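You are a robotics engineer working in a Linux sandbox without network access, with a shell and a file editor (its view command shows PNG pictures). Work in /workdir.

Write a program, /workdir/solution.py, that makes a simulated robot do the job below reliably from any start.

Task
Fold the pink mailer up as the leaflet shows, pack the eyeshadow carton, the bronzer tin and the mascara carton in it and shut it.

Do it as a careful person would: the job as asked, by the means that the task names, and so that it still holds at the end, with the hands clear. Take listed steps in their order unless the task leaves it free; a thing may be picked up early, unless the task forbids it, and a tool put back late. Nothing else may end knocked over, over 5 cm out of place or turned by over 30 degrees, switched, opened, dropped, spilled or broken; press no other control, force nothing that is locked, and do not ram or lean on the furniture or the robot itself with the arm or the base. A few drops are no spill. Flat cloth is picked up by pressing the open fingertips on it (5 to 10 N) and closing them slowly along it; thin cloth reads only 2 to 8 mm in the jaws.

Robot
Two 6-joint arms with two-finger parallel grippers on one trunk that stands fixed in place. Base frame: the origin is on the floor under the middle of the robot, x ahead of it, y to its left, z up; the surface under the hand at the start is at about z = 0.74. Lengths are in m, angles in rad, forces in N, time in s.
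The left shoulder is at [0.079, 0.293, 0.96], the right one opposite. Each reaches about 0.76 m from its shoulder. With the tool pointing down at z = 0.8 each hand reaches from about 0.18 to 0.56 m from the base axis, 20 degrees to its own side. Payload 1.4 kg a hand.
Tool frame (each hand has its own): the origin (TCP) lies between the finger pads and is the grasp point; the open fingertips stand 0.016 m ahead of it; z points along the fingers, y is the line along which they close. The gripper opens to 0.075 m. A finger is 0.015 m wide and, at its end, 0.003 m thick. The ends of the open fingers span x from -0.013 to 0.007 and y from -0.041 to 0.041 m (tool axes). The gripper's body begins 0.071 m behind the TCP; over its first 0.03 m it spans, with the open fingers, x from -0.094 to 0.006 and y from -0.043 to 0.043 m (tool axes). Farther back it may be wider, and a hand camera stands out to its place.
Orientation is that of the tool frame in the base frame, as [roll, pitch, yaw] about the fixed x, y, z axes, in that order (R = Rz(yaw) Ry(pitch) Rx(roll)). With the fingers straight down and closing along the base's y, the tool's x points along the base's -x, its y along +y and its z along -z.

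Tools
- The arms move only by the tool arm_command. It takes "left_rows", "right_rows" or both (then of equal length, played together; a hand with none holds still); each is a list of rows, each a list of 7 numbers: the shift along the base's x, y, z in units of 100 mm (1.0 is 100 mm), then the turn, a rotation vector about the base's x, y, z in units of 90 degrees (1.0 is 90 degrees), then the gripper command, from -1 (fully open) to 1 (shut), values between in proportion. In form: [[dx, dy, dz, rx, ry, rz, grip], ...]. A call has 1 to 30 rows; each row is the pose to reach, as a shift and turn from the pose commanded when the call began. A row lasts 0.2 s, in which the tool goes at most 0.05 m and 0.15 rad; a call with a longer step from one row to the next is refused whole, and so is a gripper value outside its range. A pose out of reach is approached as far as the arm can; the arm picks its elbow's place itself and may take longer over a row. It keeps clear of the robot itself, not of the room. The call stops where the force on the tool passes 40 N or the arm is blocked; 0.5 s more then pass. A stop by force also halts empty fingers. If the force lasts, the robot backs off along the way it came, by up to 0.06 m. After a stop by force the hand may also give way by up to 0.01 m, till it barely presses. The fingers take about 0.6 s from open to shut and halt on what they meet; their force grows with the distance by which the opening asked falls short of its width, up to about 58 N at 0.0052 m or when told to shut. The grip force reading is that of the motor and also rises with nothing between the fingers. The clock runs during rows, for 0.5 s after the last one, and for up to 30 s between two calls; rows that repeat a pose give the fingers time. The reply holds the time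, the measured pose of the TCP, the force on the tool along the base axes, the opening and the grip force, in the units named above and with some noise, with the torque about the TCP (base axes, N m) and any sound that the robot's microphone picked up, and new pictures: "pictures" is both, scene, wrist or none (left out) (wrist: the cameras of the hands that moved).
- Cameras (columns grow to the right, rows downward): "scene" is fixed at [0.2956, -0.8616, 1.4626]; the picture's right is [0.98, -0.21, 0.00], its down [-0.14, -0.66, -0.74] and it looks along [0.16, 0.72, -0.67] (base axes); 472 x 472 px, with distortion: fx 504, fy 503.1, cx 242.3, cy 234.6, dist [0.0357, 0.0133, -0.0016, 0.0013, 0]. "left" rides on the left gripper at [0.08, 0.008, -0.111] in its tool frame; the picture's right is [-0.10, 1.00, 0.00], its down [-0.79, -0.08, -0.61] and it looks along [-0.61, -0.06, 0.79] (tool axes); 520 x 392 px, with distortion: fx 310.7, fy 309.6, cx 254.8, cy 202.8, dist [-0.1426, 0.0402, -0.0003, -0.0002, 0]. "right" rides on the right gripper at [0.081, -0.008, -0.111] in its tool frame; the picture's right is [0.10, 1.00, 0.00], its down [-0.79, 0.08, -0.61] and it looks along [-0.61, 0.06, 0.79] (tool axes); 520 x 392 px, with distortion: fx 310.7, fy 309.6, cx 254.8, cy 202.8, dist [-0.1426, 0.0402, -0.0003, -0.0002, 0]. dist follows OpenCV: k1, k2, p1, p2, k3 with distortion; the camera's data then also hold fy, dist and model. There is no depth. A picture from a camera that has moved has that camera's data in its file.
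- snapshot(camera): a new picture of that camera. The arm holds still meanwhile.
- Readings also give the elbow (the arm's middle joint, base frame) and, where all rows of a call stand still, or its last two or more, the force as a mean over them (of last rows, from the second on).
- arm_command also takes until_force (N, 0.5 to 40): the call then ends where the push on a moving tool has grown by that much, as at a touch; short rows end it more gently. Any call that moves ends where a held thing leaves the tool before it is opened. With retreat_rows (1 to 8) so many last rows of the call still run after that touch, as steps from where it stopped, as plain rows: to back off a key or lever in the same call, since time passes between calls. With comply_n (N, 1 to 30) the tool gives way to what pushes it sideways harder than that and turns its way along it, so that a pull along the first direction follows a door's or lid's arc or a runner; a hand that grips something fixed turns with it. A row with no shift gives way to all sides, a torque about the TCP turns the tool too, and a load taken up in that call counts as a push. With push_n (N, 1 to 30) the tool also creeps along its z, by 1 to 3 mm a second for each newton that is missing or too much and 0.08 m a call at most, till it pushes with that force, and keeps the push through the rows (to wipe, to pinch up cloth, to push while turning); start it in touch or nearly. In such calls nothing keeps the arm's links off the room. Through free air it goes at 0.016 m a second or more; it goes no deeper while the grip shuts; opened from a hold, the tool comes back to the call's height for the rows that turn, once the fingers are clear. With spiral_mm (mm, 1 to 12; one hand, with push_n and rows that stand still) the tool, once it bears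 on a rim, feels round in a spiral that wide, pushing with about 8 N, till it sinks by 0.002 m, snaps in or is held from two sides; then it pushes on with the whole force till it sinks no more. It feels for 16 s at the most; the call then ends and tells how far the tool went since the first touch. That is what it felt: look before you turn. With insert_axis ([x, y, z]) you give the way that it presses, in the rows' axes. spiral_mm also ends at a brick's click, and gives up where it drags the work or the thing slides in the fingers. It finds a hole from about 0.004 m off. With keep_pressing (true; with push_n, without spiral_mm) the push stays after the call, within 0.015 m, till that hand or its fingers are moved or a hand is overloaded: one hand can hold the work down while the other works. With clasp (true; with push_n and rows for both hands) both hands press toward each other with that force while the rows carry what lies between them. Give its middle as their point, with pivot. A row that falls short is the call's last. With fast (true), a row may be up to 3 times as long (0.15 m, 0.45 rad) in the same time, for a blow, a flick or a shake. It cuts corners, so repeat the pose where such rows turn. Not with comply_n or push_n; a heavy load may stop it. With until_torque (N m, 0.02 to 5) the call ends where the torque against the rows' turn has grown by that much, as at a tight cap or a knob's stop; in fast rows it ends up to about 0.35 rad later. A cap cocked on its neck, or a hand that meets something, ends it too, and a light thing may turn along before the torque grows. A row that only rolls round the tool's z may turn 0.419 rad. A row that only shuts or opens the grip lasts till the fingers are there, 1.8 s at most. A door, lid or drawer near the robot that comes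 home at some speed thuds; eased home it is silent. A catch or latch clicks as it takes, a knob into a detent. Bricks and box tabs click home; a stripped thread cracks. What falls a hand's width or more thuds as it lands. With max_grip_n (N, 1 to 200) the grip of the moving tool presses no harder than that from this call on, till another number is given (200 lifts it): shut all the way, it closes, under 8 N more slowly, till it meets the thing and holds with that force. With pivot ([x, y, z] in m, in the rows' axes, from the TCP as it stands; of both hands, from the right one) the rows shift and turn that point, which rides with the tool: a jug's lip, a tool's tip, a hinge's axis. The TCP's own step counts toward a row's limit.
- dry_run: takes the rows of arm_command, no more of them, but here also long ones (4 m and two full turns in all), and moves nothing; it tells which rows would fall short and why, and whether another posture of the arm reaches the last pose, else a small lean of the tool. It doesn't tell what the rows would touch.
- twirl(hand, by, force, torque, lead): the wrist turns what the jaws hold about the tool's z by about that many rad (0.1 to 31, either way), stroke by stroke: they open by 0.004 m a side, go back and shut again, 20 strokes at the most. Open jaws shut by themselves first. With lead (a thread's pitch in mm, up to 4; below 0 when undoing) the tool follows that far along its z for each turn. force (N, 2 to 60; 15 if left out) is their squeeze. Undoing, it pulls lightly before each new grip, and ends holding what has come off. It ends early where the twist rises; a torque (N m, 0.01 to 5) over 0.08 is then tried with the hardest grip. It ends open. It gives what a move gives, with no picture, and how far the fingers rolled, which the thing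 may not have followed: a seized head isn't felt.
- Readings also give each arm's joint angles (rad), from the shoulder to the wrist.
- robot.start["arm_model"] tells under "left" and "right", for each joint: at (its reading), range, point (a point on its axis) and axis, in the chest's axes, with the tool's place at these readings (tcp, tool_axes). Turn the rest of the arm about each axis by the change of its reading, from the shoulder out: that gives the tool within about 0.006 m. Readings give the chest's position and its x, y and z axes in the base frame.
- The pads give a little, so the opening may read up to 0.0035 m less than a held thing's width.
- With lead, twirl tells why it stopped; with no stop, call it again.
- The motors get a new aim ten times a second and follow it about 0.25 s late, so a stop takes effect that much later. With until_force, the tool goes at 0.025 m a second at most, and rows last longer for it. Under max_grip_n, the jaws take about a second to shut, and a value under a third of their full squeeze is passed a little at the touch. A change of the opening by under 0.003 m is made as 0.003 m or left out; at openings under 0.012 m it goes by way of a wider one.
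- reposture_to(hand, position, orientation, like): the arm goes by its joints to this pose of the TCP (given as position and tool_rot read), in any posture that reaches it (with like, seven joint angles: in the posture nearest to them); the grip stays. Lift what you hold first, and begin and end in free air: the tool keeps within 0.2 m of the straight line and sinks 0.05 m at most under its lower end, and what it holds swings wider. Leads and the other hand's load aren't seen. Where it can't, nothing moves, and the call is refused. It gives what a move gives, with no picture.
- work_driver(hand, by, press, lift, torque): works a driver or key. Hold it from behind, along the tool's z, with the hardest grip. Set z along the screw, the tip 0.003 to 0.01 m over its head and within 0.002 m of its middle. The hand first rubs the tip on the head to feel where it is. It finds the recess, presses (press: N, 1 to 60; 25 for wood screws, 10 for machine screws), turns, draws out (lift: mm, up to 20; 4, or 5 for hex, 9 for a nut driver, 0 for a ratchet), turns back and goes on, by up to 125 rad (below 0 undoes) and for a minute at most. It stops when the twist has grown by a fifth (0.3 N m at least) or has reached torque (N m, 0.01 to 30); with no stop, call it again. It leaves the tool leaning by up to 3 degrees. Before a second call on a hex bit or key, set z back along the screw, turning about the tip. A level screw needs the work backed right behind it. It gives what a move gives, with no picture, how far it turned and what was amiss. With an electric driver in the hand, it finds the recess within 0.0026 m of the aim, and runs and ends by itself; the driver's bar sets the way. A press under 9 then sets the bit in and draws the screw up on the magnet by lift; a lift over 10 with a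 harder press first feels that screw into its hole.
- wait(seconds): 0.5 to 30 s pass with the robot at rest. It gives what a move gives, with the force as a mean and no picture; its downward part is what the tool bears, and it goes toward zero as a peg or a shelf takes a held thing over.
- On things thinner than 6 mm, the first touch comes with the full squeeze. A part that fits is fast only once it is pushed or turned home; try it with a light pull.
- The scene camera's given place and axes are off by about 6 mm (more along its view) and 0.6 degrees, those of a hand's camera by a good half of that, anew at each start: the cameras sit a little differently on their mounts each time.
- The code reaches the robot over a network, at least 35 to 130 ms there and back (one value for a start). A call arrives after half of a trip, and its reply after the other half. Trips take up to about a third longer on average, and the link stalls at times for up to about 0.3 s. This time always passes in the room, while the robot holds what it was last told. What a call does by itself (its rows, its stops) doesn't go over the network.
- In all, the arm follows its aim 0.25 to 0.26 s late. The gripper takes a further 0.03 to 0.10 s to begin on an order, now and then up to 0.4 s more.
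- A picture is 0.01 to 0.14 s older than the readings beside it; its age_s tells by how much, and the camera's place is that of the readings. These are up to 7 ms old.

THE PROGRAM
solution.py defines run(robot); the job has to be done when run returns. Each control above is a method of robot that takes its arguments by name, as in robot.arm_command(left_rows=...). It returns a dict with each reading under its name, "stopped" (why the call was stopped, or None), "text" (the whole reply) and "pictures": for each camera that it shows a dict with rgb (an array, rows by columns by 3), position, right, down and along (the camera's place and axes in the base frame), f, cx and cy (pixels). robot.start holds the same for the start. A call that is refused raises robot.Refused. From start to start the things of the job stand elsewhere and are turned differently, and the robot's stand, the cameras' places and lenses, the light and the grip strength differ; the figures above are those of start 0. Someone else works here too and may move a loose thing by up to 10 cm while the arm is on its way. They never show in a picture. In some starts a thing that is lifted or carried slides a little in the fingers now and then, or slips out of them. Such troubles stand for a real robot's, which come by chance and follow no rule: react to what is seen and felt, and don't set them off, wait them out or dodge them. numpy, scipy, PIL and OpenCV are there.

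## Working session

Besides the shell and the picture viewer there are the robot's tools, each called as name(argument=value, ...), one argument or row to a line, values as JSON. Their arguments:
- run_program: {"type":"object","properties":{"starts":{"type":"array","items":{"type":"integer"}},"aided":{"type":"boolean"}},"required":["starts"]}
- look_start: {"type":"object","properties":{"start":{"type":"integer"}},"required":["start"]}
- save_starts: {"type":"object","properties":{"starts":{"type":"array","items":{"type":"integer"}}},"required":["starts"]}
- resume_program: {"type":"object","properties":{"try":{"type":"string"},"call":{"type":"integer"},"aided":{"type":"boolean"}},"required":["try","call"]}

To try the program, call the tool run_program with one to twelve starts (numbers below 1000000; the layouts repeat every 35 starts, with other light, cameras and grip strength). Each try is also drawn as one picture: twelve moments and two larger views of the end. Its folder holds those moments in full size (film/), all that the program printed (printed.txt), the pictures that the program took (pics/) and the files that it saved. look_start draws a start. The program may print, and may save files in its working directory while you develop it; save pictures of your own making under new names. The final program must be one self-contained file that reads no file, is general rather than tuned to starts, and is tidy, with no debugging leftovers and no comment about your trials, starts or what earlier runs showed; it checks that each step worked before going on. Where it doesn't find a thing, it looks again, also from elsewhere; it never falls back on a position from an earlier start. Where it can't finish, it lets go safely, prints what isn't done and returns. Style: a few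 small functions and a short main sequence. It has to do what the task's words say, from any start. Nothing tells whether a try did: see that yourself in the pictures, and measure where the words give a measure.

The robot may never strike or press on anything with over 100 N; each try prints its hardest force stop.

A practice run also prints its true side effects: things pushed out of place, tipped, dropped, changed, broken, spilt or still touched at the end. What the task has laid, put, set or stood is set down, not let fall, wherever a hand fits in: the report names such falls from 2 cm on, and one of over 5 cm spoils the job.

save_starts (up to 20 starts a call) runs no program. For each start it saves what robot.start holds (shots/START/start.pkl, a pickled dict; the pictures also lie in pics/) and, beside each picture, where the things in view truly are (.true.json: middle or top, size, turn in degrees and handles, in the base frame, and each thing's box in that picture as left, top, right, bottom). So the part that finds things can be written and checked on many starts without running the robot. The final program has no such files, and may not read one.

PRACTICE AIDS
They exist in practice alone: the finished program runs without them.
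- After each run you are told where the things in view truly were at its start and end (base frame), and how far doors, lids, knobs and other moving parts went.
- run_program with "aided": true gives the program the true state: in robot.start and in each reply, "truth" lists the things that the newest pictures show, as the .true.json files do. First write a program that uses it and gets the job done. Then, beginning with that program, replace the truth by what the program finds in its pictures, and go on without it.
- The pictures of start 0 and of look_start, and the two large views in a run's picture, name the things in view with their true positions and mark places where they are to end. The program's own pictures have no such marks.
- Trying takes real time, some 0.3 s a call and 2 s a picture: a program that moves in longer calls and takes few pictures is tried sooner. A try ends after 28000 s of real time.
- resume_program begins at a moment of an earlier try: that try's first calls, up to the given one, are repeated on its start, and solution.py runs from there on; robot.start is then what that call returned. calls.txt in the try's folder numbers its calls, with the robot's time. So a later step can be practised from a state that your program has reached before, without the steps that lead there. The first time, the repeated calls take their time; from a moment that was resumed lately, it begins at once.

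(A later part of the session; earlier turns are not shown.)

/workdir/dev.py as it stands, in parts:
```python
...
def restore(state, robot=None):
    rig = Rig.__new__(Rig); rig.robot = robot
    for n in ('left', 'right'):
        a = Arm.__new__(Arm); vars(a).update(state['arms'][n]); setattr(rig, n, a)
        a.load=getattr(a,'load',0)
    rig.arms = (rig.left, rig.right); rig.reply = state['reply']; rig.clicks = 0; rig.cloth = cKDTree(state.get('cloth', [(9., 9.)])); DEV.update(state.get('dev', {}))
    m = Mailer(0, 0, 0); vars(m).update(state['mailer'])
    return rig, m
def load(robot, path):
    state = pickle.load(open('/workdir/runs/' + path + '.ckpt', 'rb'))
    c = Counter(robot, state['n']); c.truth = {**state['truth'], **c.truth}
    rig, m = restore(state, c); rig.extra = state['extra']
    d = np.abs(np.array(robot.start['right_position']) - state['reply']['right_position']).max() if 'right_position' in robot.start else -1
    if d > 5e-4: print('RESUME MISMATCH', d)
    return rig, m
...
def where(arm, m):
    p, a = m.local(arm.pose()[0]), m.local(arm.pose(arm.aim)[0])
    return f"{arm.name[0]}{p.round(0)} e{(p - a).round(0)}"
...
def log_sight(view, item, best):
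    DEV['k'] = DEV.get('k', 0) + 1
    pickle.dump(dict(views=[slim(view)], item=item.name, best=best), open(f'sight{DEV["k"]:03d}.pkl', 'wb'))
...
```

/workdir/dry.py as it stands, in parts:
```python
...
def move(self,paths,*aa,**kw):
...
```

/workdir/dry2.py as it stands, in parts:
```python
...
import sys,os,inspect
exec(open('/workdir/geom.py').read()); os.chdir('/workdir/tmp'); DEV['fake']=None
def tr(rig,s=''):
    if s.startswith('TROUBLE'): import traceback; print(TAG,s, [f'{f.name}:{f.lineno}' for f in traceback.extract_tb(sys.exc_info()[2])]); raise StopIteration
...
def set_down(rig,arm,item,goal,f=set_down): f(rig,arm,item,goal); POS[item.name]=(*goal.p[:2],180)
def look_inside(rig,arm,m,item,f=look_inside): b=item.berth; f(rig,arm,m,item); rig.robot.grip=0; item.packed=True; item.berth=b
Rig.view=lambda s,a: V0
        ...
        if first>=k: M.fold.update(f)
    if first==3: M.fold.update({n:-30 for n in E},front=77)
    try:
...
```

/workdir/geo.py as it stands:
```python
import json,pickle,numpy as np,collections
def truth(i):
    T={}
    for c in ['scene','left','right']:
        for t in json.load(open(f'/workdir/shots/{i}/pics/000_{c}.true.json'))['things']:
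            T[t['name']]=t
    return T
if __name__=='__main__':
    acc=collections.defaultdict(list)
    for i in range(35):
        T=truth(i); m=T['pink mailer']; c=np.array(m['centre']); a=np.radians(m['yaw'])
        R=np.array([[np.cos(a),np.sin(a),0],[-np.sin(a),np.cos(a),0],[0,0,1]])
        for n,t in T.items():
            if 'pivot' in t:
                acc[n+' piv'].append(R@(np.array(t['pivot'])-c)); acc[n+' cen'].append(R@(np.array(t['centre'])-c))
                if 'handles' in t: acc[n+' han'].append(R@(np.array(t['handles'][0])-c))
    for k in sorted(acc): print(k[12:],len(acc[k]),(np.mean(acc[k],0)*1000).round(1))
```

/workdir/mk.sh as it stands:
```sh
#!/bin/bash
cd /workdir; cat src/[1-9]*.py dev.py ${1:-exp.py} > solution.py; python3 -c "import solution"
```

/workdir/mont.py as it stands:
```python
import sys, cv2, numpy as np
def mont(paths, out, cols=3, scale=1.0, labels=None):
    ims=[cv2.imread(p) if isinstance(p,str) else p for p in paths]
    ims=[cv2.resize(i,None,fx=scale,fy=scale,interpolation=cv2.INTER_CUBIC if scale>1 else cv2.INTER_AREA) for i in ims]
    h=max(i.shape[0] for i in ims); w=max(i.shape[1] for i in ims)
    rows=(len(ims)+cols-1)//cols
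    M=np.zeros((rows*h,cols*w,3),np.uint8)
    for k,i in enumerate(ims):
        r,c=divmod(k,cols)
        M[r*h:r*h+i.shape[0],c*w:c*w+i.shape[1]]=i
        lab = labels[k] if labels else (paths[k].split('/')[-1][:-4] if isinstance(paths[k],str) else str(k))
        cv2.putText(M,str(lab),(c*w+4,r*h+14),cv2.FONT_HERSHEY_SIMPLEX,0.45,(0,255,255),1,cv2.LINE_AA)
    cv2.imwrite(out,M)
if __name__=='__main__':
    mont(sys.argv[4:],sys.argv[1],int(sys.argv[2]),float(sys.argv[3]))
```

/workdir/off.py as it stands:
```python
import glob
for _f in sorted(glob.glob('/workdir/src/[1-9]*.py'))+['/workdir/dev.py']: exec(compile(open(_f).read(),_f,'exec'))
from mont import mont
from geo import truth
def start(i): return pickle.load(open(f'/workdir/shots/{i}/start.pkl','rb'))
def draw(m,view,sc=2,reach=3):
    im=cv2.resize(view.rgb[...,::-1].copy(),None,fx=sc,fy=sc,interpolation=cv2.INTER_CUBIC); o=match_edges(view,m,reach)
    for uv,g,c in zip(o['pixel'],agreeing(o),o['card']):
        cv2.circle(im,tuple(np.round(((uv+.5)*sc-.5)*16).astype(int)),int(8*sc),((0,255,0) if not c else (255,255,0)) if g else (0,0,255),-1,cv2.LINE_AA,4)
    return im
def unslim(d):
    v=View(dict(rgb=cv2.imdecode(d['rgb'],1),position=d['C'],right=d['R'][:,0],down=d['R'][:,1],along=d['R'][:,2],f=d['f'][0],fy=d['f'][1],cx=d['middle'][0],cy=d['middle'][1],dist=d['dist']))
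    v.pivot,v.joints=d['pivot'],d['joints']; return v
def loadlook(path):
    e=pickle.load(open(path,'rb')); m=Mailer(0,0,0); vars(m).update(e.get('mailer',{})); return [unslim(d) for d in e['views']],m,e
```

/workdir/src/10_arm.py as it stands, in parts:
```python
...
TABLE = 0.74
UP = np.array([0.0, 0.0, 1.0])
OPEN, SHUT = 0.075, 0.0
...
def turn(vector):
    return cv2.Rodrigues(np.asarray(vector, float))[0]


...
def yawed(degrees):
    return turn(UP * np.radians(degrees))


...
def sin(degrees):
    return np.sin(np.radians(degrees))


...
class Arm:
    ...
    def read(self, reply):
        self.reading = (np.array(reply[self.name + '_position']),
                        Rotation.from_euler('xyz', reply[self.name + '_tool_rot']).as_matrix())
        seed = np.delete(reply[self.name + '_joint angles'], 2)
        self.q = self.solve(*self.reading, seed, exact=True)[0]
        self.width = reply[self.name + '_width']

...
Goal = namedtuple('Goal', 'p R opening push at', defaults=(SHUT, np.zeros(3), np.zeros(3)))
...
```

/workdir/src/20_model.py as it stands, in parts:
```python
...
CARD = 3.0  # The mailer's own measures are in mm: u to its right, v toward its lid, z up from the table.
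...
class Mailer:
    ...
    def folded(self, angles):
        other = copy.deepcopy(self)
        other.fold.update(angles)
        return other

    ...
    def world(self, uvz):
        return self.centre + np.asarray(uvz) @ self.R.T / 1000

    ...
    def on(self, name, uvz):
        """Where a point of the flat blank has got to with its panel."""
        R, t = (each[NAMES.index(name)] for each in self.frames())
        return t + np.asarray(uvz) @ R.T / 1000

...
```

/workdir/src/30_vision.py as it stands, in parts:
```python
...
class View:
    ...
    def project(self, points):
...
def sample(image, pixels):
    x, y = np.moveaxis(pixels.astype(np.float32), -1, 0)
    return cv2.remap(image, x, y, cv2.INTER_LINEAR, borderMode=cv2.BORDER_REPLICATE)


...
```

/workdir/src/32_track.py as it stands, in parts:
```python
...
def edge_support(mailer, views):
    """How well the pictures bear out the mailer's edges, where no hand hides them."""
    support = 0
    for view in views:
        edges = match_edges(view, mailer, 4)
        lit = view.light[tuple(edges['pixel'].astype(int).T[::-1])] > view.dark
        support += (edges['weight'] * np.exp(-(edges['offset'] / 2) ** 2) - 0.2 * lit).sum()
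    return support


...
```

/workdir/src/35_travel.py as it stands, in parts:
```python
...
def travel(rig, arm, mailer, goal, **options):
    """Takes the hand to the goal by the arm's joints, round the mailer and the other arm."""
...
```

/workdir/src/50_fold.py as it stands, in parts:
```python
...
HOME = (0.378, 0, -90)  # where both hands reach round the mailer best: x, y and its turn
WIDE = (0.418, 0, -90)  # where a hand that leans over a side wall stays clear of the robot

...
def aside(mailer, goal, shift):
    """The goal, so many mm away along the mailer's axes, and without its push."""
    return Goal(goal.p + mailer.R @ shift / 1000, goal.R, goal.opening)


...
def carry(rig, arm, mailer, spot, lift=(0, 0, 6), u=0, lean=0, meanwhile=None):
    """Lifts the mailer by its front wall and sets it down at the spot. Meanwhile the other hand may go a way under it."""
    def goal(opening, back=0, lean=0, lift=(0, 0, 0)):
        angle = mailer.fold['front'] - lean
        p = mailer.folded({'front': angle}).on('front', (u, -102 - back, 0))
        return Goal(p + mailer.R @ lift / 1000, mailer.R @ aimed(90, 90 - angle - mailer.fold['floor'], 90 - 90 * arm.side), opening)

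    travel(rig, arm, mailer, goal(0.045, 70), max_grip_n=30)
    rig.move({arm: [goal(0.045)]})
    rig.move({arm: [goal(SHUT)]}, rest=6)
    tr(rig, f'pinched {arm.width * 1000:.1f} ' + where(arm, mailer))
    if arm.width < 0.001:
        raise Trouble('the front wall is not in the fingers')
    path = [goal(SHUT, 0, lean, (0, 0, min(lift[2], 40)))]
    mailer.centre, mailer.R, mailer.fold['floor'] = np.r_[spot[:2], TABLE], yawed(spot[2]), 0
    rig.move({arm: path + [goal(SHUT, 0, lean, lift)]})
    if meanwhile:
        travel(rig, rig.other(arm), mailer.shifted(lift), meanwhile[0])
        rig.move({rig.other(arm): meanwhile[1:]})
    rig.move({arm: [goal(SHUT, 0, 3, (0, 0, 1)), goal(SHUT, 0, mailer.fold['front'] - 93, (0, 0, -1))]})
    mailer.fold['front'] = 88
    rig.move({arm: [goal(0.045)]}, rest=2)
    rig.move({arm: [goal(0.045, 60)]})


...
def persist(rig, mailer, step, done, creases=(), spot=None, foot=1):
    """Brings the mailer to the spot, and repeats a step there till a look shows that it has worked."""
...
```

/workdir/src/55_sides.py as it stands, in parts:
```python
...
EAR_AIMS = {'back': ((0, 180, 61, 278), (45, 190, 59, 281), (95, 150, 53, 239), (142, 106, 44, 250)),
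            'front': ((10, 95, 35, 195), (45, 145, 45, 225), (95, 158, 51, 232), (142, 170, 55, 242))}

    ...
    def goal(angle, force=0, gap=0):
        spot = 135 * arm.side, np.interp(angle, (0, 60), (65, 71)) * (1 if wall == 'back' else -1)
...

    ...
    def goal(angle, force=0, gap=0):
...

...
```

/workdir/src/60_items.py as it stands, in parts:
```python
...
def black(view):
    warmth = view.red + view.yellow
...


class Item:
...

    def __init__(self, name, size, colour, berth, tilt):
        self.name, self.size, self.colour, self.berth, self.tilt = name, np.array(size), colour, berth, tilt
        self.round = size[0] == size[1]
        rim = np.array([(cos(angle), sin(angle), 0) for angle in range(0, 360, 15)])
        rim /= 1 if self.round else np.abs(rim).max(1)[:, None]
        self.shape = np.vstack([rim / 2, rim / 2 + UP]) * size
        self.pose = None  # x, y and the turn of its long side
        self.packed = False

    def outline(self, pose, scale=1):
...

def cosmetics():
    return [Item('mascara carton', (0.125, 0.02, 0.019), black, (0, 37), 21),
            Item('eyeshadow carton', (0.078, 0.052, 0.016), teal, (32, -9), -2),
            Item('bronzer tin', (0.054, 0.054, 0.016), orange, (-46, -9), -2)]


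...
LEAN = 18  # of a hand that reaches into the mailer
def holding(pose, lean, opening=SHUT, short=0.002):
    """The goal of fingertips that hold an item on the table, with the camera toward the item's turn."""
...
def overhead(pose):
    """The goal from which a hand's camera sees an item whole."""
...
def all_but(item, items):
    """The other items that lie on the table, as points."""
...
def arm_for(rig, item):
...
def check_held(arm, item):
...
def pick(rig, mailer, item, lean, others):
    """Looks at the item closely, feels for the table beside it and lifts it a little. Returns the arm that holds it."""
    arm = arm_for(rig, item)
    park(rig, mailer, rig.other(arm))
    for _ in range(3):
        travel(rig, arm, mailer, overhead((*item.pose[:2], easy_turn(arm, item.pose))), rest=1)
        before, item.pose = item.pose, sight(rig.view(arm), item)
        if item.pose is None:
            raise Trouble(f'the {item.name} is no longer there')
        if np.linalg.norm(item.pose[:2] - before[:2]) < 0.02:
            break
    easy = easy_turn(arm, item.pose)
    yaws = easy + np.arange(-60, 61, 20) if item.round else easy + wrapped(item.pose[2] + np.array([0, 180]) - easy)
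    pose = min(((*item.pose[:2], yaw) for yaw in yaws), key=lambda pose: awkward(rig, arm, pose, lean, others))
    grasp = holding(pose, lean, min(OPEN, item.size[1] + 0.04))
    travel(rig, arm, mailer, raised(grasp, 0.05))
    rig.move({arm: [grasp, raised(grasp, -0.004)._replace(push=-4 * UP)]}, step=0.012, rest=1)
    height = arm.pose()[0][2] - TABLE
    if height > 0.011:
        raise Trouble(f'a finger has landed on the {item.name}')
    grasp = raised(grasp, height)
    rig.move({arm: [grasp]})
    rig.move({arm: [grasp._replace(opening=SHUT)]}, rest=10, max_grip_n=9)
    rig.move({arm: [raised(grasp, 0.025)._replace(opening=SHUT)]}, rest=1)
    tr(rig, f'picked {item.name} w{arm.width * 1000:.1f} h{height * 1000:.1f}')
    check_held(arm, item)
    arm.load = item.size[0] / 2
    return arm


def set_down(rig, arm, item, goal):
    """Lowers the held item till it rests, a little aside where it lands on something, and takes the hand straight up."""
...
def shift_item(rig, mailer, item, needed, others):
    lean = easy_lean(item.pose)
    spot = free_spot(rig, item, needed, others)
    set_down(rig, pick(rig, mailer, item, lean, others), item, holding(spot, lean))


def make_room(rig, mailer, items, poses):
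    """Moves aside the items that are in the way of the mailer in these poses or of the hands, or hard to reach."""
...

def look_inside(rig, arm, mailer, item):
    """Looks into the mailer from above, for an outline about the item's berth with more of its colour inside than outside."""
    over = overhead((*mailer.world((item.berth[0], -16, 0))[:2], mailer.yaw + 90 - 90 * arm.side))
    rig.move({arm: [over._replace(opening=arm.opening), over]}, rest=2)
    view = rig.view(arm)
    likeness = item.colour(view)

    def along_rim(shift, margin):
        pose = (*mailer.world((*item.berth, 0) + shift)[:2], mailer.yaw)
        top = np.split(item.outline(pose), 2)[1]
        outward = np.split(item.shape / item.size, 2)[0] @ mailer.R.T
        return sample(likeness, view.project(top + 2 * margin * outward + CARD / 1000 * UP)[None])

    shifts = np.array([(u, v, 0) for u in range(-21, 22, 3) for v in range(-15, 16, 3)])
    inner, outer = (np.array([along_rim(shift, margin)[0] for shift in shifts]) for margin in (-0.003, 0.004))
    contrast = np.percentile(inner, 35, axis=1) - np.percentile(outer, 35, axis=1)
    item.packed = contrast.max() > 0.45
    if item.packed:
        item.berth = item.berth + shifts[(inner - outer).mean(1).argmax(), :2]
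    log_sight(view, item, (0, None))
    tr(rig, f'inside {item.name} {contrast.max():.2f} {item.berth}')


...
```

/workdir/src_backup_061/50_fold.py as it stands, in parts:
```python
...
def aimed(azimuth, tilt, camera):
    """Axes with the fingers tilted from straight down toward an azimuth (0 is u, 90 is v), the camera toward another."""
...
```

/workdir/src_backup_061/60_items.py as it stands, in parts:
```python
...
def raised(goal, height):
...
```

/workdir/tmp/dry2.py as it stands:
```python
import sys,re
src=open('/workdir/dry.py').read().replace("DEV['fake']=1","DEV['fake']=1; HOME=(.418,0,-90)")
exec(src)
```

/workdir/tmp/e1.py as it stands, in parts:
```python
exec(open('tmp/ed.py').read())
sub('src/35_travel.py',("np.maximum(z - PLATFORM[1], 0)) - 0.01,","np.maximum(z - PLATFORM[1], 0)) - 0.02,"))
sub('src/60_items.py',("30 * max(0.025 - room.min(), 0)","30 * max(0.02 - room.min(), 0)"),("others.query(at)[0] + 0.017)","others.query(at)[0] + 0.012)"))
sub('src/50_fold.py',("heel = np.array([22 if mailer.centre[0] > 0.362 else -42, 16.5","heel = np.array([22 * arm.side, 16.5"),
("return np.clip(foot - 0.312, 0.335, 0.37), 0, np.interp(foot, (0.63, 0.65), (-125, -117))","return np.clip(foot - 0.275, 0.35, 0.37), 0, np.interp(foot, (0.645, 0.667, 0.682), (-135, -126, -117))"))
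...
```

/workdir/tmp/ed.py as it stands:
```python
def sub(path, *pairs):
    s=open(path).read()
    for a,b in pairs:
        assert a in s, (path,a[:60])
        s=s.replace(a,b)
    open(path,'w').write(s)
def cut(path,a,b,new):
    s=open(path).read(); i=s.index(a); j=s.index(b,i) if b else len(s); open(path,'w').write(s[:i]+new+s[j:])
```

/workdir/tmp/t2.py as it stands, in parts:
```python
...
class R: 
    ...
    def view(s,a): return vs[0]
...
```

```bash
cd /workdir; for f in runs/06[8]*/log.txt runs/07[04]*/log.txt; do echo -n "$(echo $f | sed -E 's/runs.//; s/.log.txt//; s/start//') "; sed -n '/# the front wall/,/# the back/p' $f | grep -E " down |TROUBLE" | sed -E 's/^[0-9]+ TROUBLE.*/STOP/; s/^[0-9]+ down (-[0-9]+) r\[[^]]*\] e\[ *(-?[0-9]+)\. +(-?[0-9]+)\. +(-?[0-9]+)\.\] shut ([0-9.]+) r\[[^]]*\] e\[ *(-?[0-9]+)\. +(-?[0-9]+)\. +(-?[0-9]+)\.\] > w ([0-9]+).*\]( @[^ ]*)?/\1 e\3,\4 s\5 w\9/' | tr '\n' '|'; echo; done; python3 - <<'E'
exec(open('tmp/ed.py').read())
sub('src/50_fold.py',("""        return Goal(p + mailer.R @ lift / 1000, mailer.R @ aimed(90, 90 - angle - mailer.fold['floor'], 90 - 90 * arm.side), opening)
""","""        tilt = min(90 - angle - mailer.fold['floor'], np.interp(p[0], (0.27, 0.33), (4, 45)))  # the hand stays off the robot
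        return Goal(p + mailer.R @ lift / 1000, mailer.R @ aimed(90, tilt, 90 - 90 * arm.side), opening)
"""))
sub('dry2.py',("front=77)","front=int(os.environ.get('FW',77)))"))
E
export OMP_NUM_THREADS=1;(FW=70 AT=.339,.006,-120 LIM=22 python3 dry2.py 3 3 074_16 068_10 074_27 > tmp/d2.txt &  FW=70 AT=.338,.009,-112 LIM=22 python3 dry2.py 3 3 074_25 068_15 074_6 > tmp/d5.txt; wait); cat tmp/d2.txt tmp/d5.txt; python3 sv.py 074_start6 'look0514' 2 1.3
```

```text
068_0 -6 e2,-2 s73.2 w49 FW=6|-6 e2,-2 s73.8 w67 FW=39|-6 e2,-2 s73.5 w59 FW=59|
068_10 -15 e4,0 s72.2 w35|-6 e1,1 s74.1 w50 FW=6|STOP|STOP|STOP|STOP|STOP|
068_15 STOP|STOP|STOP|STOP|STOP|
068_17 -15 e5,0 s72.1 w38 FW=6|-15 e3,0 s72.4 w66 FW=42|-12 e2,0 s73.1 w61 FW=57|
068_31 -3 e-1,-1 s72.8 w44 FW=9|-3 e0,-1 s72.5 w66 FW=43|-3 e0,-1 s73.8 w61 FW=58|
068_4 -15 e-0,1 s73.0 w44 FW=8|-15 e-0,1 s72.1 w66 FW=42|-15 e3,1 s74.1 w63 FW=54|
070_0 -6 e1,-2 s73.8 w45 FW=4|-6 e2,-2 s72.5 w66 FW=41|-6 e2,-2 s72.5 w60 FW=60|
070_10 -12 e2,1 s72.2 w51 FW=9|STOP|-15 e2,1 s72.5 w65 FW=48|
070_15 -9 e2,1 s74.1 w40 FW=5|-6 e0,0 s73.8 w10|-12 e4,1 s72.9 w67 FW=39|-6 e-0,0 s74.1 w62 FW=54|
070_4 -15 e0,1 s72.9 w50 FW=10|-15 e0,1 s73.8 w66 FW=42|-9 e0,1 s72.6 w62 FW=57|
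074_1 -12 e0,-0 s73.7 w45 FW=5|-15 e7,-1 s66.4 w66 FW=36|-15 e2,-1 s73.7 w64 FW=51|
074_16 -15 e3,0 s73.9 w19 FW=3|-12 e3,0 s71.4 w40|-12 e2,0 s71.7 w66 FW=35|-12 e2,0 s72.8 w64 FW=51|
074_25 -12 e2,2 s74.1 w47 FW=5|-15 e1,2 s72.6 w66 FW=37|-15 e7,2 s72.9 w63 FW=51|
074_27 -15 e2,-1 s73.8 w46 FW=4|-15 e2,-1 s73.8 w16 |-15 e-1,-1 s74.2 w46 FW=7|-15 e2,-1 s74.2 w67 FW=34|-15 e4,-1 s71.3 w64 FW=50|
074_31 STOP|-3 e3,-2 s72.8 w66 FW=45|-3 e3,-2 s69.8 w22 FW=101|
074_6 -15 e4,-1 s74.2 w48 FW=5|-15 e5,-1 s73.6 w49|-9 e3,-1 s72.9 w67 FW=39|-9 e2,-1 s73.3 w62 FW=55|
carry:88T lbody 16:7 10:10 27:15
carry:89 lbody 16:8 10:12 27:16
carry:90 lbody 16:14 10:19
fold_ear:25 lbody 16:16 10:18
fold_ear:25 rbody 16:18 10:12 27:12
carry:88T lbody 25:4 15:6 6:17
carry:89 lbody 25:7 15:10
carry:90 lbody 25:19 15:22
carry:96 lbody 25:16 15:18
fold_ear:25 lbody 25:12 15:18
fold_ear:25 rbody 25:18 15:11 6:10
fold_ear:24T lcam 15:20
0514 377,-2,-86.9 err 4,-1,-0.9 RLW:40/93 {'lid': -4, 'RW': 40, 'back': 92, 'front': 98, 'LW': 89}
```

View /workdir/tmp/a.png

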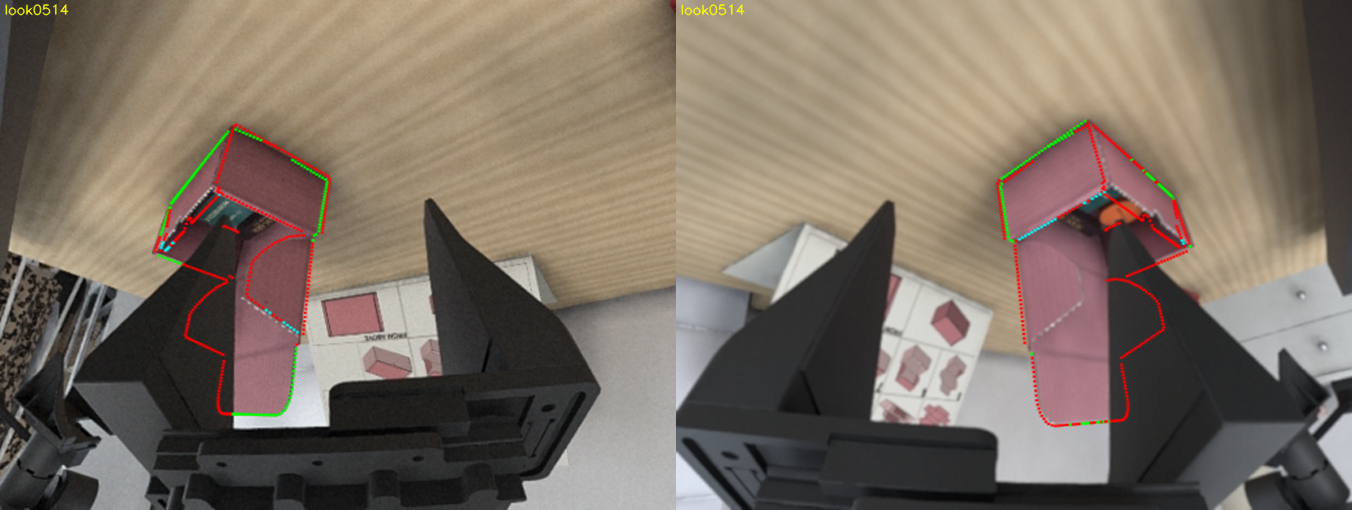

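```bash
cd /workdir; python3 - <<'E'
exec(open('tmp/ed.py').read())
cut('src/50_fold.py',"        angle = mailer.fold['front'] - lean","    travel(rig, arm, mailer, goal(0.045, 70)","""        angle = mailer.fold['front'] - lean
        p = mailer.folded({'front': angle}).on('front', (u, -102, 0))
        tilt = min(90 - angle - mailer.fold['floor'], np.interp(p[0], (0.27, 0.33), (2, 45)))  # the hand stays off the robot
        axes = mailer.R @ aimed(90, tilt, 90 - 90 * arm.side)
        return Goal(p + (mailer.R @ lift - back * axes[:, 2]) / 1000, axes, opening)

""")
sub('src/32_track.py',("""        lit = view.light[tuple(edges['pixel'].astype(int).T[::-1])] > view.dark
""","""        plain = (view.light[tuple(edges['pixel'].astype(int).T[::-1])] > view.dark) * np.where(edges['card'], 0.3, 1)
"""),("0.2 * lit","0.2 * plain"),("mailer's edges, where no hand hides them.","mailer's edges. One that ought to be plain to see and isn't counts against it."))
sub('src/55_sides.py',("(45, 145, 45, 225), (95","(45, 150, 40, 225), (95"))
E
export OMP_NUM_THREADS=1 OPENBLAS_NUM_THREADS=1;(FW=70 AT=.339,.006,-120 LIM=20 python3 dry2.py 3 3 074_16 068_10 074_27 > tmp/d2.txt &  FW=70 AT=.338,.009,-112 LIM=20 V=13 python3 dry2.py 3 3 074_25 068_15 074_6 > tmp/d5.txt; wait); cat tmp/d2.txt; cut -c1-250 tmp/d5.txt;  python3 tmp/t5.py 'runs/074_start6/look*' 'runs/074_start1/look*' 'runs/074_start31/look*' 'runs/070_start10/look02[0-6]*' 'runs/070_start4/look02[012]*' | tr '|' '\n' | awk -F'[:@]' '$2<10' | tr '\n' ' '
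```

```text
carry:89T lbody 16:17
carry:90 lbody 16:13 10:17
carry:91 lbody 16:17
fold_ear:25 lbody 16:16 10:18
fold_ear:25 rbody 16:18 10:12 27:12
fold_ear:25 lbody 12 [(array([-110., -101.,   27.]), array([ 0.64,  0.35,  2.79, -0.58,  1.83,  1.9 ])), (array([228., -38., -20.]), array([ 0.27,  0.77,  1.89,  0.61,  1.41, -1.27]))] [0.418 0.    0.74 ]
fold_ear:25 rbody 11 [(array([-218.,  -42.,  -18.]), array([ 0.3 ,  0.74,  1.93,  0.58,  1.41, -1.32])), (array([ 124., -107.,    4.]), array([ 0.63,  0.42,  2.76, -0.54,  1.85,  1.88]))] [0.418 0.    0.74 ]
fold_ear:25 rbody 10 [(array([-224.,  -36.,  -22.]), array([ 0.27,  0.77,  1.89,  0.59,  1.4 , -1.29])), (array([110., -99.,  25.]), array([ 0.67,  0.37,  2.78, -0.59,  1.88,  1.91]))] [0.418 0.    0.74 ]
carry:90 lbody 25:14 15:17
carry:91 lbody 25:18
carry:97 lbody 25:17 15:20
fold_ear:25 lbody 25:12 15:18
fold_ear:25 rbody 25:18 15:11 6:10
 tart6/252 LFE93:3@108   tart6/263 RFE93:7@16   tart6/284 LBE96:9@112   tart6/295 RBE92:7@76   tart6/514 RW93:2@108   tart6/528 RW94:1@112   tart6/542 RW95:0@112   tart6/560 flap56:-2@80   tart6/572 flap88:-21@124   tart1/215 LFE92:8@108   tart1/226 RFE94:5@108   tart1/258 RBE85:9@100   tart1/500 flap57:9@80   tart1/512 flap88:-60@124   tart31/239 LFE92:4@108   tart31/250 RFE93:7@108   tart31/282 RBE100:6@116   tart31/494 LW93:8@108   tart31/538 flap88:-41@124   tart10/246 LFE93:1@108   tart10/257 LFE95:2@108   tart10/268 LFE96:5@112   tart4/204 RFE94:4@112   tart4/215 RFE95:4@112   tart4/226 RFE95:3@112 
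```

```bash
cd /workdir; sed -i 's/^WIDE = (0.418,/WIDE = (0.428,/' src/50_fold.py; sed -i "s/DEV\['fake'\]=None/DEV['fake']=0 if os.environ.get('IK') else None/" dry2.py; export OMP_NUM_THREADS=1 OPENBLAS_NUM_THREADS=1;(IK=1 LIM=20 python3 dry2.py 3 5 074_16 068_10 068_0 > tmp/d2.txt &  IK=1 LIM=20 python3 dry2.py 3 5 074_25 068_15 074_31 > tmp/d5.txt; wait); cut -c1-150 tmp/d2.txt tmp/d5.txt | head -30; LIM=8 python3 dry.py 0.64 3 5 2>&1 | cut -c1-170 | head -30; sed -n '340,346p' runs/074_start31/calls.txt; grep FAULT runs/074_start31/log.txt | cut -c1-20,150-330
```

```text
carry:89T lbody 16:18
carry:90 lbody 16:17
carry:97 lbody 16:12
fold_ear:25 rbody 10:19 0:17
lock_side:137 hands 0:14
fold_ear:25 lbody 25:19
fold_ear:25 rbody 15:19
# the ears
# the outer side walls
# the inner side walls
lock_side:137 hands=8
dry ok 112 calls 286.8000000000001 s
340 834.9 s snapshot
341 839.3 s arm_command
342 842.6 s arm_command
343 845.1 s arm_command
344 846.7 s arm_command
345 847.8 s arm_command
346 849.2 s arm_command
117 FAULT stopped ins now the measured one [[0.76, 0.99, 1.26, 1.02, 1.1, -0.26]]
344 FAULT stopped innow the measured one [[-0.25, 1.15, 1.37, 1.03, 0.61, -0.56], [0.61, 0.71, 1.77, 0.4, 1.35, -0.85]]
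```

```bash
cd /workdir; sed -i 's/np.interp(p\[0\], (0.27, 0.33), (2, 45))/np.interp(p[0], (0.28, 0.34), (2, 45))/' src/50_fold.py; grep -h -o -E "inside [a-z]+ [a-z]+ [0-9.]+" runs/0[67]*/log.txt | awk '{a[$2]=a[$2]" "$4} END{for(k in a)print k,a[k]}'; cat > tmp/t7.py <<'E'
exec(open('/workdir/off.py').read())
ims=[];labs=[]
for r in ('074_start1','074_start6','074_start27','074_start31'):
    for f in sorted(glob.glob(f'runs/{r}/sight*.pkl')):
        e=pickle.load(open(f,'rb'))
        if e['best'][0]==0 and e['best'][1] is None and e['item'][0] in 'mb':
            v=unslim(e['views'][0]); ims.append(v.rgb[:300,90:430,::-1]); labs.append(r[4:]+f[-7:-4])
            if e['item'][0]=='m': ims.append(cv2.cvtColor((np.clip(black(v),0,1)*255).astype(np.uint8)[:300,90:430],cv2.COLOR_GRAY2BGR)); labs.append('')
mont(ims,'tmp/a.png',6,.75,labs)
E
python3 tmp/t7.py
```

```text
eyeshadow  1.70 1.21 1.33 1.33 1.33 1.24 1.09 1.08 1.18 1.30
bronzer  0.86 1.03 0.99 0.96 0.82 0.87 0.83 0.99
mascara  0.73 0.52 0.58 0.60 0.71 0.56 0.52 0.53 0.46 0.47
```

View /workdir/tmp/a.png

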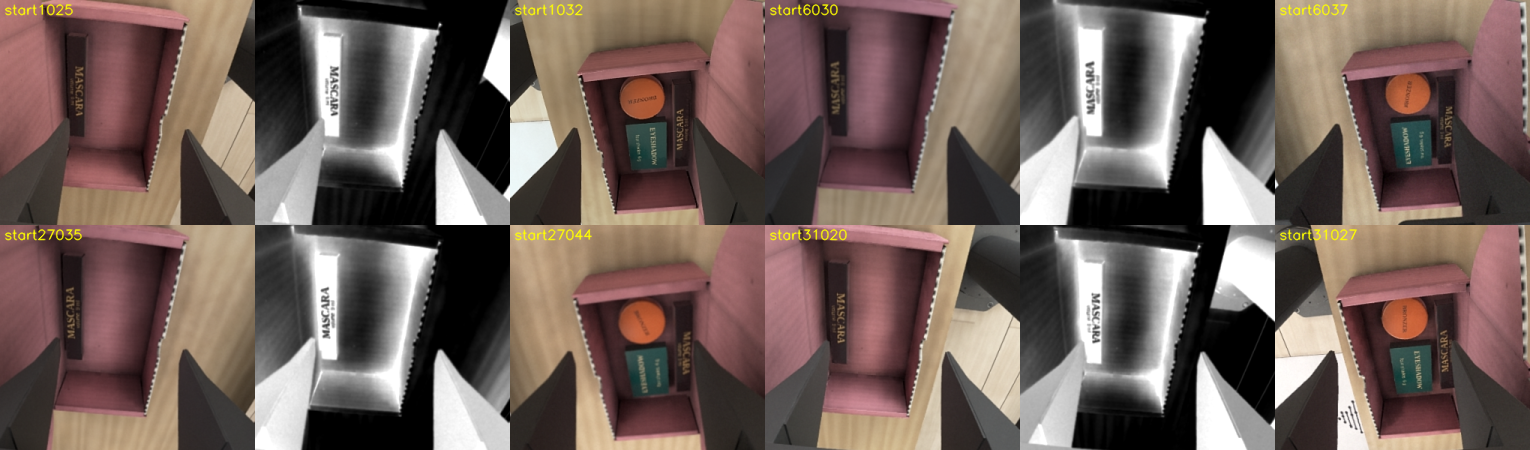

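```bash
cd /workdir; cat > tmp/t8.py <<'E'
exec(open('/workdir/off.py').read())
def contrast(view,mailer,item,pct):
    likeness=item.colour(view); out=[]
    spots=np.array([(u,v,CARD) for u in range(-66,67,3) for v in range(-45,46,3)])
    for yaw in (0,) if item.round else range(0,180,10):
        top=np.split(item.outline((0,0,mailer.yaw+yaw)),2)[1]-TABLE*UP
        outward=np.split(item.shape/item.size,2)[0]@yawed(mailer.yaw+yaw).T
        inner,outer=(sample(likeness,view.project((mailer.world(spots)[:,None]+top+2*g*outward).reshape(-1,3)).reshape(len(spots),-1,2)) for g in (-.003,.004))
        out.append(np.percentile(inner-outer,pct,axis=1))
    return np.max(out,0),spots
for r in sorted(glob.glob('runs/07[0-4]*')):
    k=7
    for f in sorted(glob.glob(f'{r}/sight*.pkl')):
        e=pickle.load(open(f,'rb'))
        if e['best'][0]==0 and e['best'][1] is None:
            i='meb'.index(e['item'][0]); p=f'{r}/s{7+i}.ckpt'
            if not os.path.exists(p): continue
            m=restore(pickle.load(open(p,'rb')))[1]; v=unslim(e['views'][0]); I=cosmetics(); s=r[5:]+' '+e['item'][0]
            for pct in (20,35,50):
                c,sp=contrast(v,m,I[i],pct); b=sp[c.argmax()]; s+=f' | {c.max():.2f} {b[:2].astype(int)} no {c[sp[:,1]<15].max() if i==0 else max(contrast(v,m,J,pct)[0].max() for J in I[i+1:]) if i==1 else 0:.2f}'
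            if i==0 or '74' in r: print(s)
E
python3 tmp/t8.py
```

```text
070_start0 m | 0.38 [ 3 27] no 0.23 | 0.51 [ 3 27] no 0.28 | 0.58 [ 18 -45] no 0.58
070_start15 m | 0.36 [ 0 39] no 0.10 | 0.50 [ 0 39] no 0.29 | 0.54 [ 3 39] no 0.48
071_start0 m | 0.39 [ 3 39] no 0.18 | 0.50 [ 3 33] no 0.32 | 0.61 [ 18 -45] no 0.61
072_start10 m | 0.36 [ 3 36] no 0.10 | 0.45 [ 3 39] no 0.24 | 0.52 [ 6 39] no 0.44
074_start1 m | 0.19 [30 45] no 0.11 | 0.43 [21 39] no 0.28 | 0.57 [21 39] no 0.50
074_start1 e | 0.94 [30 -9] no 0.01 | 1.05 [30 -9] no 0.04 | 1.08 [30 -9] no 0.20
074_start1 b | 0.75 [-42  -6] no 0.00 | 0.79 [-42  -6] no 0.00 | 0.87 [-42  -9] no 0.00
074_start27 m | 0.32 [ 3 39] no 0.11 | 0.41 [ 3 33] no 0.25 | 0.53 [ 3 33] no 0.47
074_start27 e | 1.06 [30 -6] no 0.02 | 1.13 [30 -6] no 0.05 | 1.19 [30 -9] no 0.15
074_start27 b | 0.83 [-42  -6] no 0.00 | 0.87 [-42  -6] no 0.00 | 0.96 [-42  -6] no 0.00
074_start31 m | 0.28 [ 3 36] no 0.13 | 0.37 [24 36] no 0.29 | 0.47 [51 -9] no 0.47
074_start31 e | 1.06 [30 -6] no 0.01 | 1.10 [30 -6] no 0.05 | 1.22 [30 -6] no 0.21
074_start31 b | 0.78 [-48  -6] no 0.00 | 0.84 [-48  -6] no 0.00 | 0.91 [-45  -9] no 0.00
074_start6 m | 0.32 [ 6 39] no 0.10 | 0.39 [ 6 33] no 0.21 | 0.53 [ 6 33] no 0.40
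074_start6 e | 1.29 [30 -6] no 0.00 | 1.35 [30 -6] no 0.04 | 1.41 [30 -6] no 0.12
074_start6 b | 0.85 [-45  -3] no 0.00 | 1.02 [-48  -6] no 0.00 | 1.03 [-48  -6] no 0.00
```

```bash
cd /workdir; cat > tmp/t9.py <<'E'
exec(open('/workdir/tmp/t8.py').read().split('for r in sorted')[0])
F=[lambda v:black(v)-.5*v.red, lambda v:black(v)-v.red, lambda v:black(v)-v.pink,lambda v:black(v)-2*v.pink]
for r in sorted(glob.glob('runs/07[0-4]*')):
    for f in sorted(glob.glob(f'{r}/sight*.pkl')):
        e=pickle.load(open(f,'rb'))
        if e['best'][0]==0 and e['best'][1] is None and e['item'][0]=='m':
            m=restore(pickle.load(open(f'{r}/s7.ckpt','rb')))[1]; v=unslim(e['views'][0]); it=cosmetics()[0]; s=r[5:]
            for g in F:
                it.colour=g; c,sp=contrast(v,m,it,35); b=sp[c.argmax()]; s+=f' | {c.max():.2f} {b[:2].astype(int)} no {c[sp[:,1]<15].max():.2f}'
            print(s)
E
python3 tmp/t9.py
```

```text
070_start0 | 0.52 [ 3 27] no 0.26 | 0.55 [ 3 27] no 0.22 | 0.52 [ 3 27] no 0.26 | 0.54 [ 3 27] no 0.22
070_start15 | 0.52 [ 0 39] no 0.28 | 0.53 [ 0 39] no 0.27 | 0.50 [ 0 39] no 0.27 | 0.47 [ 0 39] no 0.10
071_start0 | 0.54 [ 3 33] no 0.32 | 0.56 [ 3 33] no 0.31 | 0.52 [ 3 33] no 0.30 | 0.54 [ 3 36] no 0.20
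072_start10 | 0.48 [ 3 39] no 0.22 | 0.52 [ 3 39] no 0.16 | 0.46 [ 3 39] no 0.20 | 0.50 [ 3 39] no 0.14
074_start1 | 0.40 [18 39] no 0.27 | 0.34 [ 6 39] no 0.25 | 0.43 [18 39] no 0.26 | 0.43 [18 39] no 0.20
074_start27 | 0.45 [ 3 33] no 0.18 | 0.49 [ 3 33] no 0.19 | 0.44 [ 3 33] no 0.14 | 0.48 [ 3 33] no 0.13
074_start31 | 0.37 [ 3 36] no 0.19 | 0.42 [ 3 36] no 0.18 | 0.40 [24 36] no 0.16 | 0.41 [24 36] no 0.14
074_start6 | 0.44 [ 6 33] no 0.18 | 0.49 [ 6 33] no 0.13 | 0.42 [ 6 33] no 0.17 | 0.44 [ 6 33] no 0.13
```

```bash
cd /workdir; python3 - <<'E'
exec(open('tmp/ed.py').read())
cut('src/60_items.py','def look_inside(',None,'''def rim_contrast(view, mailer, item, spots, yaw):
    """For each spot on the mailer's floor, how much more of the item's colour lies inside its outline than outside."""
    top = mailer.world(spots)[:, None] + np.split(item.outline((0, 0, yaw)), 2)[1] - TABLE * UP
    outward = np.split(item.shape / item.size, 2)[0] @ yawed(yaw).T
    likeness = item.colour(view) - 2 * view.pink
    inner, outer = (sample(likeness, view.project((top + margin * outward).reshape(-1, 3)).reshape(len(spots), -1, 2))
                    for margin in (-0.006, 0.008))
    return np.percentile(inner - outer, 35, axis=1)


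def look_inside(rig, mailer, item):
    """Looks into the mailer from above, and notes whether and where the item lies in it."""
    arm = arm_for(rig, item.berth[1] - 15)
    over = overhead((*mailer.world((item.berth[0], -16, 0))[:2], mailer.yaw + 90 - 90 * arm.side))
    travel(rig, arm, mailer, over._replace(opening=arm.opening))
    rig.move({arm: [over]}, rest=2)
    view = rig.view(arm)
    spots = np.array([(u, v, CARD) for u in range(-66, 67, 3) for v in range(-45, 46, 3)])
    contrast = np.max([rim_contrast(view, mailer, item, spots, mailer.yaw + yaw) for yaw in range(0, 180, 10)], axis=0)
    item.packed = contrast.max() > item.contrast
    if item.packed:
        item.berth = spots[contrast > 0.85 * contrast.max(), :2].mean(0)
    log_sight(view, item, (0, None))
    tr(rig, f'inside {item.name} {contrast.max():.2f} {np.round(item.berth)}')


def put_in(rig, mailer, item, others):
    """Takes the item in from the front, so that the wrist stays off the lid's edge. Where it can't, it puts it back."""
    def goal(height=0, tilt=item.tilt):
        level = holding((*mailer.world((*item.berth, 0))[:2], mailer.yaw + 90 - 90 * arm.side), LEAN)
        level = raised(level, CARD / 1000 + item.size[1] / 2 * abs(sin(tilt)) + height)
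        return level._replace(R=turn(mailer.R[:, 0] * np.radians(tilt)) @ level.R)

    arm, grasp = pick(rig, mailer, item, LEAN, others)
    slanted = max(item.tilt, 12)
    try:
        rig.move({arm: [raised(grasp, 0.065)]})
        travel(rig, arm, mailer, aside(mailer, goal(0.125, slanted), (0, -25 - item.berth[1], 0)))
        check_held(arm, item)
        rig.move({arm: [goal(0.085, slanted), goal(0.035, slanted)]})
    except Trouble:
        check_held(arm, item)
        travel(rig, arm, mailer, raised(grasp, 0.04))
        set_down(rig, arm, item, grasp)
        raise
    set_down(rig, arm, item, goal())


def pack(rig, mailer, item, items):
    def step():
        if item.lifted:  # it may have slipped into the mailer
            look_inside(rig, mailer, item)
        if not item.packed:
            make_room(rig, mailer, [each for each in items if not each.packed], [mailer])
            item.lifted = True
            put_in(rig, mailer, item, all_but(item, items))
            look_inside(rig, mailer, item)

    if item.round:  # midway between the left wall and the carton that went in before
        carton = items[items.index(item) - 1]
        item.berth = (np.clip((carton.berth[0] - 500 * carton.size[0] - 82) / 2, -52, -35), item.berth[1])
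    persist(rig, mailer, step, lambda: item.packed, spot=HOME)
''')
sub('src/60_items.py',
("    arm = arm_for(rig, item.berth[1] - 15)\n","    arm = item.arm\n"),
("        if item.lifted:  # it may","        if item.arm:  # it may"),
("            item.lifted = True\n","            item.arm = arm_for(rig, item)\n"),
("        self.packed = False\n","        self.arm = None  # the arm that has set out to pack it\n        self.packed = False\n"),
("def __init__(self, name, size, colour, berth, tilt):\n        self.name, self.size, self.colour, self.berth, self.tilt = name, np.array(size), colour, berth, tilt",
 "def __init__(self, name, size, colour, contrast, berth, tilt):\n        self.name, self.size, self.berth, self.tilt = name, np.array(size), berth, tilt\n        self.colour, self.contrast = colour, contrast  # how much, at least, it stands out from the card"),
("black, (0, 37)","black, 0.3, (0, 37)"),("teal, (32","teal, 0.9, (32"),("orange, (-46","orange, 0.7, (-46"),
("Returns the arm that holds it.","Returns the arm and its grasp."),
("    grasp = raised(grasp, height)\n    rig.move({arm: [grasp]})\n    rig.move({arm: [grasp._replace(opening=SHUT)]}, rest=10, max_grip_n=9)\n    rig.move({arm: [raised(grasp, 0.025)._replace(opening=SHUT)]}, rest=1)",
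 "    rig.move({arm: [raised(grasp, height)]})\n    grasp = raised(grasp, height)._replace(opening=SHUT)\n    rig.move({arm: [grasp]}, rest=10, max_grip_n=9)\n    rig.move({arm: [raised(grasp, 0.025)]}, rest=1)"),
("    return arm\n\n\ndef set_down","    return arm, grasp\n\n\ndef set_down"),
("    set_down(rig, pick(rig, mailer, item, lean, others), item, holding(spot, lean))","    arm, _ = pick(rig, mailer, item, lean, others)\n    set_down(rig, arm, item, holding(spot, lean))"))
sub('dry2.py',("def look_inside(rig,arm,m,item,f=look_inside): b=item.berth; f(rig,arm,m,item)","def look_inside(rig,m,item,f=look_inside): b=item.berth; f(rig,m,item)"))
E
cat > tmp/t9.py <<'E'
exec(open('/workdir/off.py').read())
spots=np.array([(u, v, CARD) for u in range(-66, 67, 3) for v in range(-45, 46, 3)])
for r in sorted(glob.glob('runs/07[0-4]*')):
    s=r[5:]
    for f in sorted(glob.glob(f'{r}/sight*.pkl')):
        e=pickle.load(open(f,'rb'))
        if e['best'][0]==0 and e['best'][1] is None:
            i='meb'.index(e['item'][0]); p=f'{r}/s{7+i}.ckpt'
            if not os.path.exists(p): continue
            m=restore(pickle.load(open(p,'rb')))[1]; v=unslim(e['views'][0]); I=cosmetics()
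            C=[np.max([rim_contrast(v,m,J,spots,m.yaw+y) for y in range(0,180,10)],0) for J in I[i:]]
            s+=f" | {e['item'][0]} "+' '.join(f'{c.max():.2f}' for c in C)+f' {spots[C[0]>.85*C[0].max(),:2].mean(0).round()}'
    if '|' in s: print(s)
E
python3 tmp/t9.py; export OMP_NUM_THREADS=1 OPENBLAS_NUM_THREADS=1; (LIM=16 python3 dry2.py 6 8 074_16 068_0 > tmp/d2.txt &  LIM=16 python3 dry2.py 6 8 074_25 074_31 > tmp/d5.txt; wait); cut -c1-150 tmp/d2.txt tmp/d5.txt | head; ./mk.sh
```

```text
070_start0 | m 0.54 0.26 0.04 [ 3. 28.]
070_start15 | m 0.47 0.06 0.06 [ 6. 38.]
071_start0 | m 0.54 0.15 0.03 [ 3. 36.] | e 2.34 0.14 [32. -6.] | b 1.34 [-45.  -6.]
072_start10 | m 0.50 0.05 0.04 [ 3. 38.] | e 2.15 0.10 [32. -9.] | b 1.17 [-43.  -5.]
074_start1 | m 0.43 0.07 0.03 [18. 39.] | e 1.79 0.10 [28. -8.] | b 1.07 [-43.  -8.]
074_start27 | m 0.48 0.07 0.04 [11. 35.] | e 1.92 0.11 [32. -7.] | b 1.12 [-44.  -8.]
074_start31 | m 0.41 0.07 0.05 [16. 36.] | e 1.95 0.13 [30. -6.] | b 1.14 [-46.  -6.]
074_start6 | m 0.44 0.06 0.05 [11. 36.] | e 2.27 0.10 [30. -6.] | b 1.32 [-46.  -4.]
```

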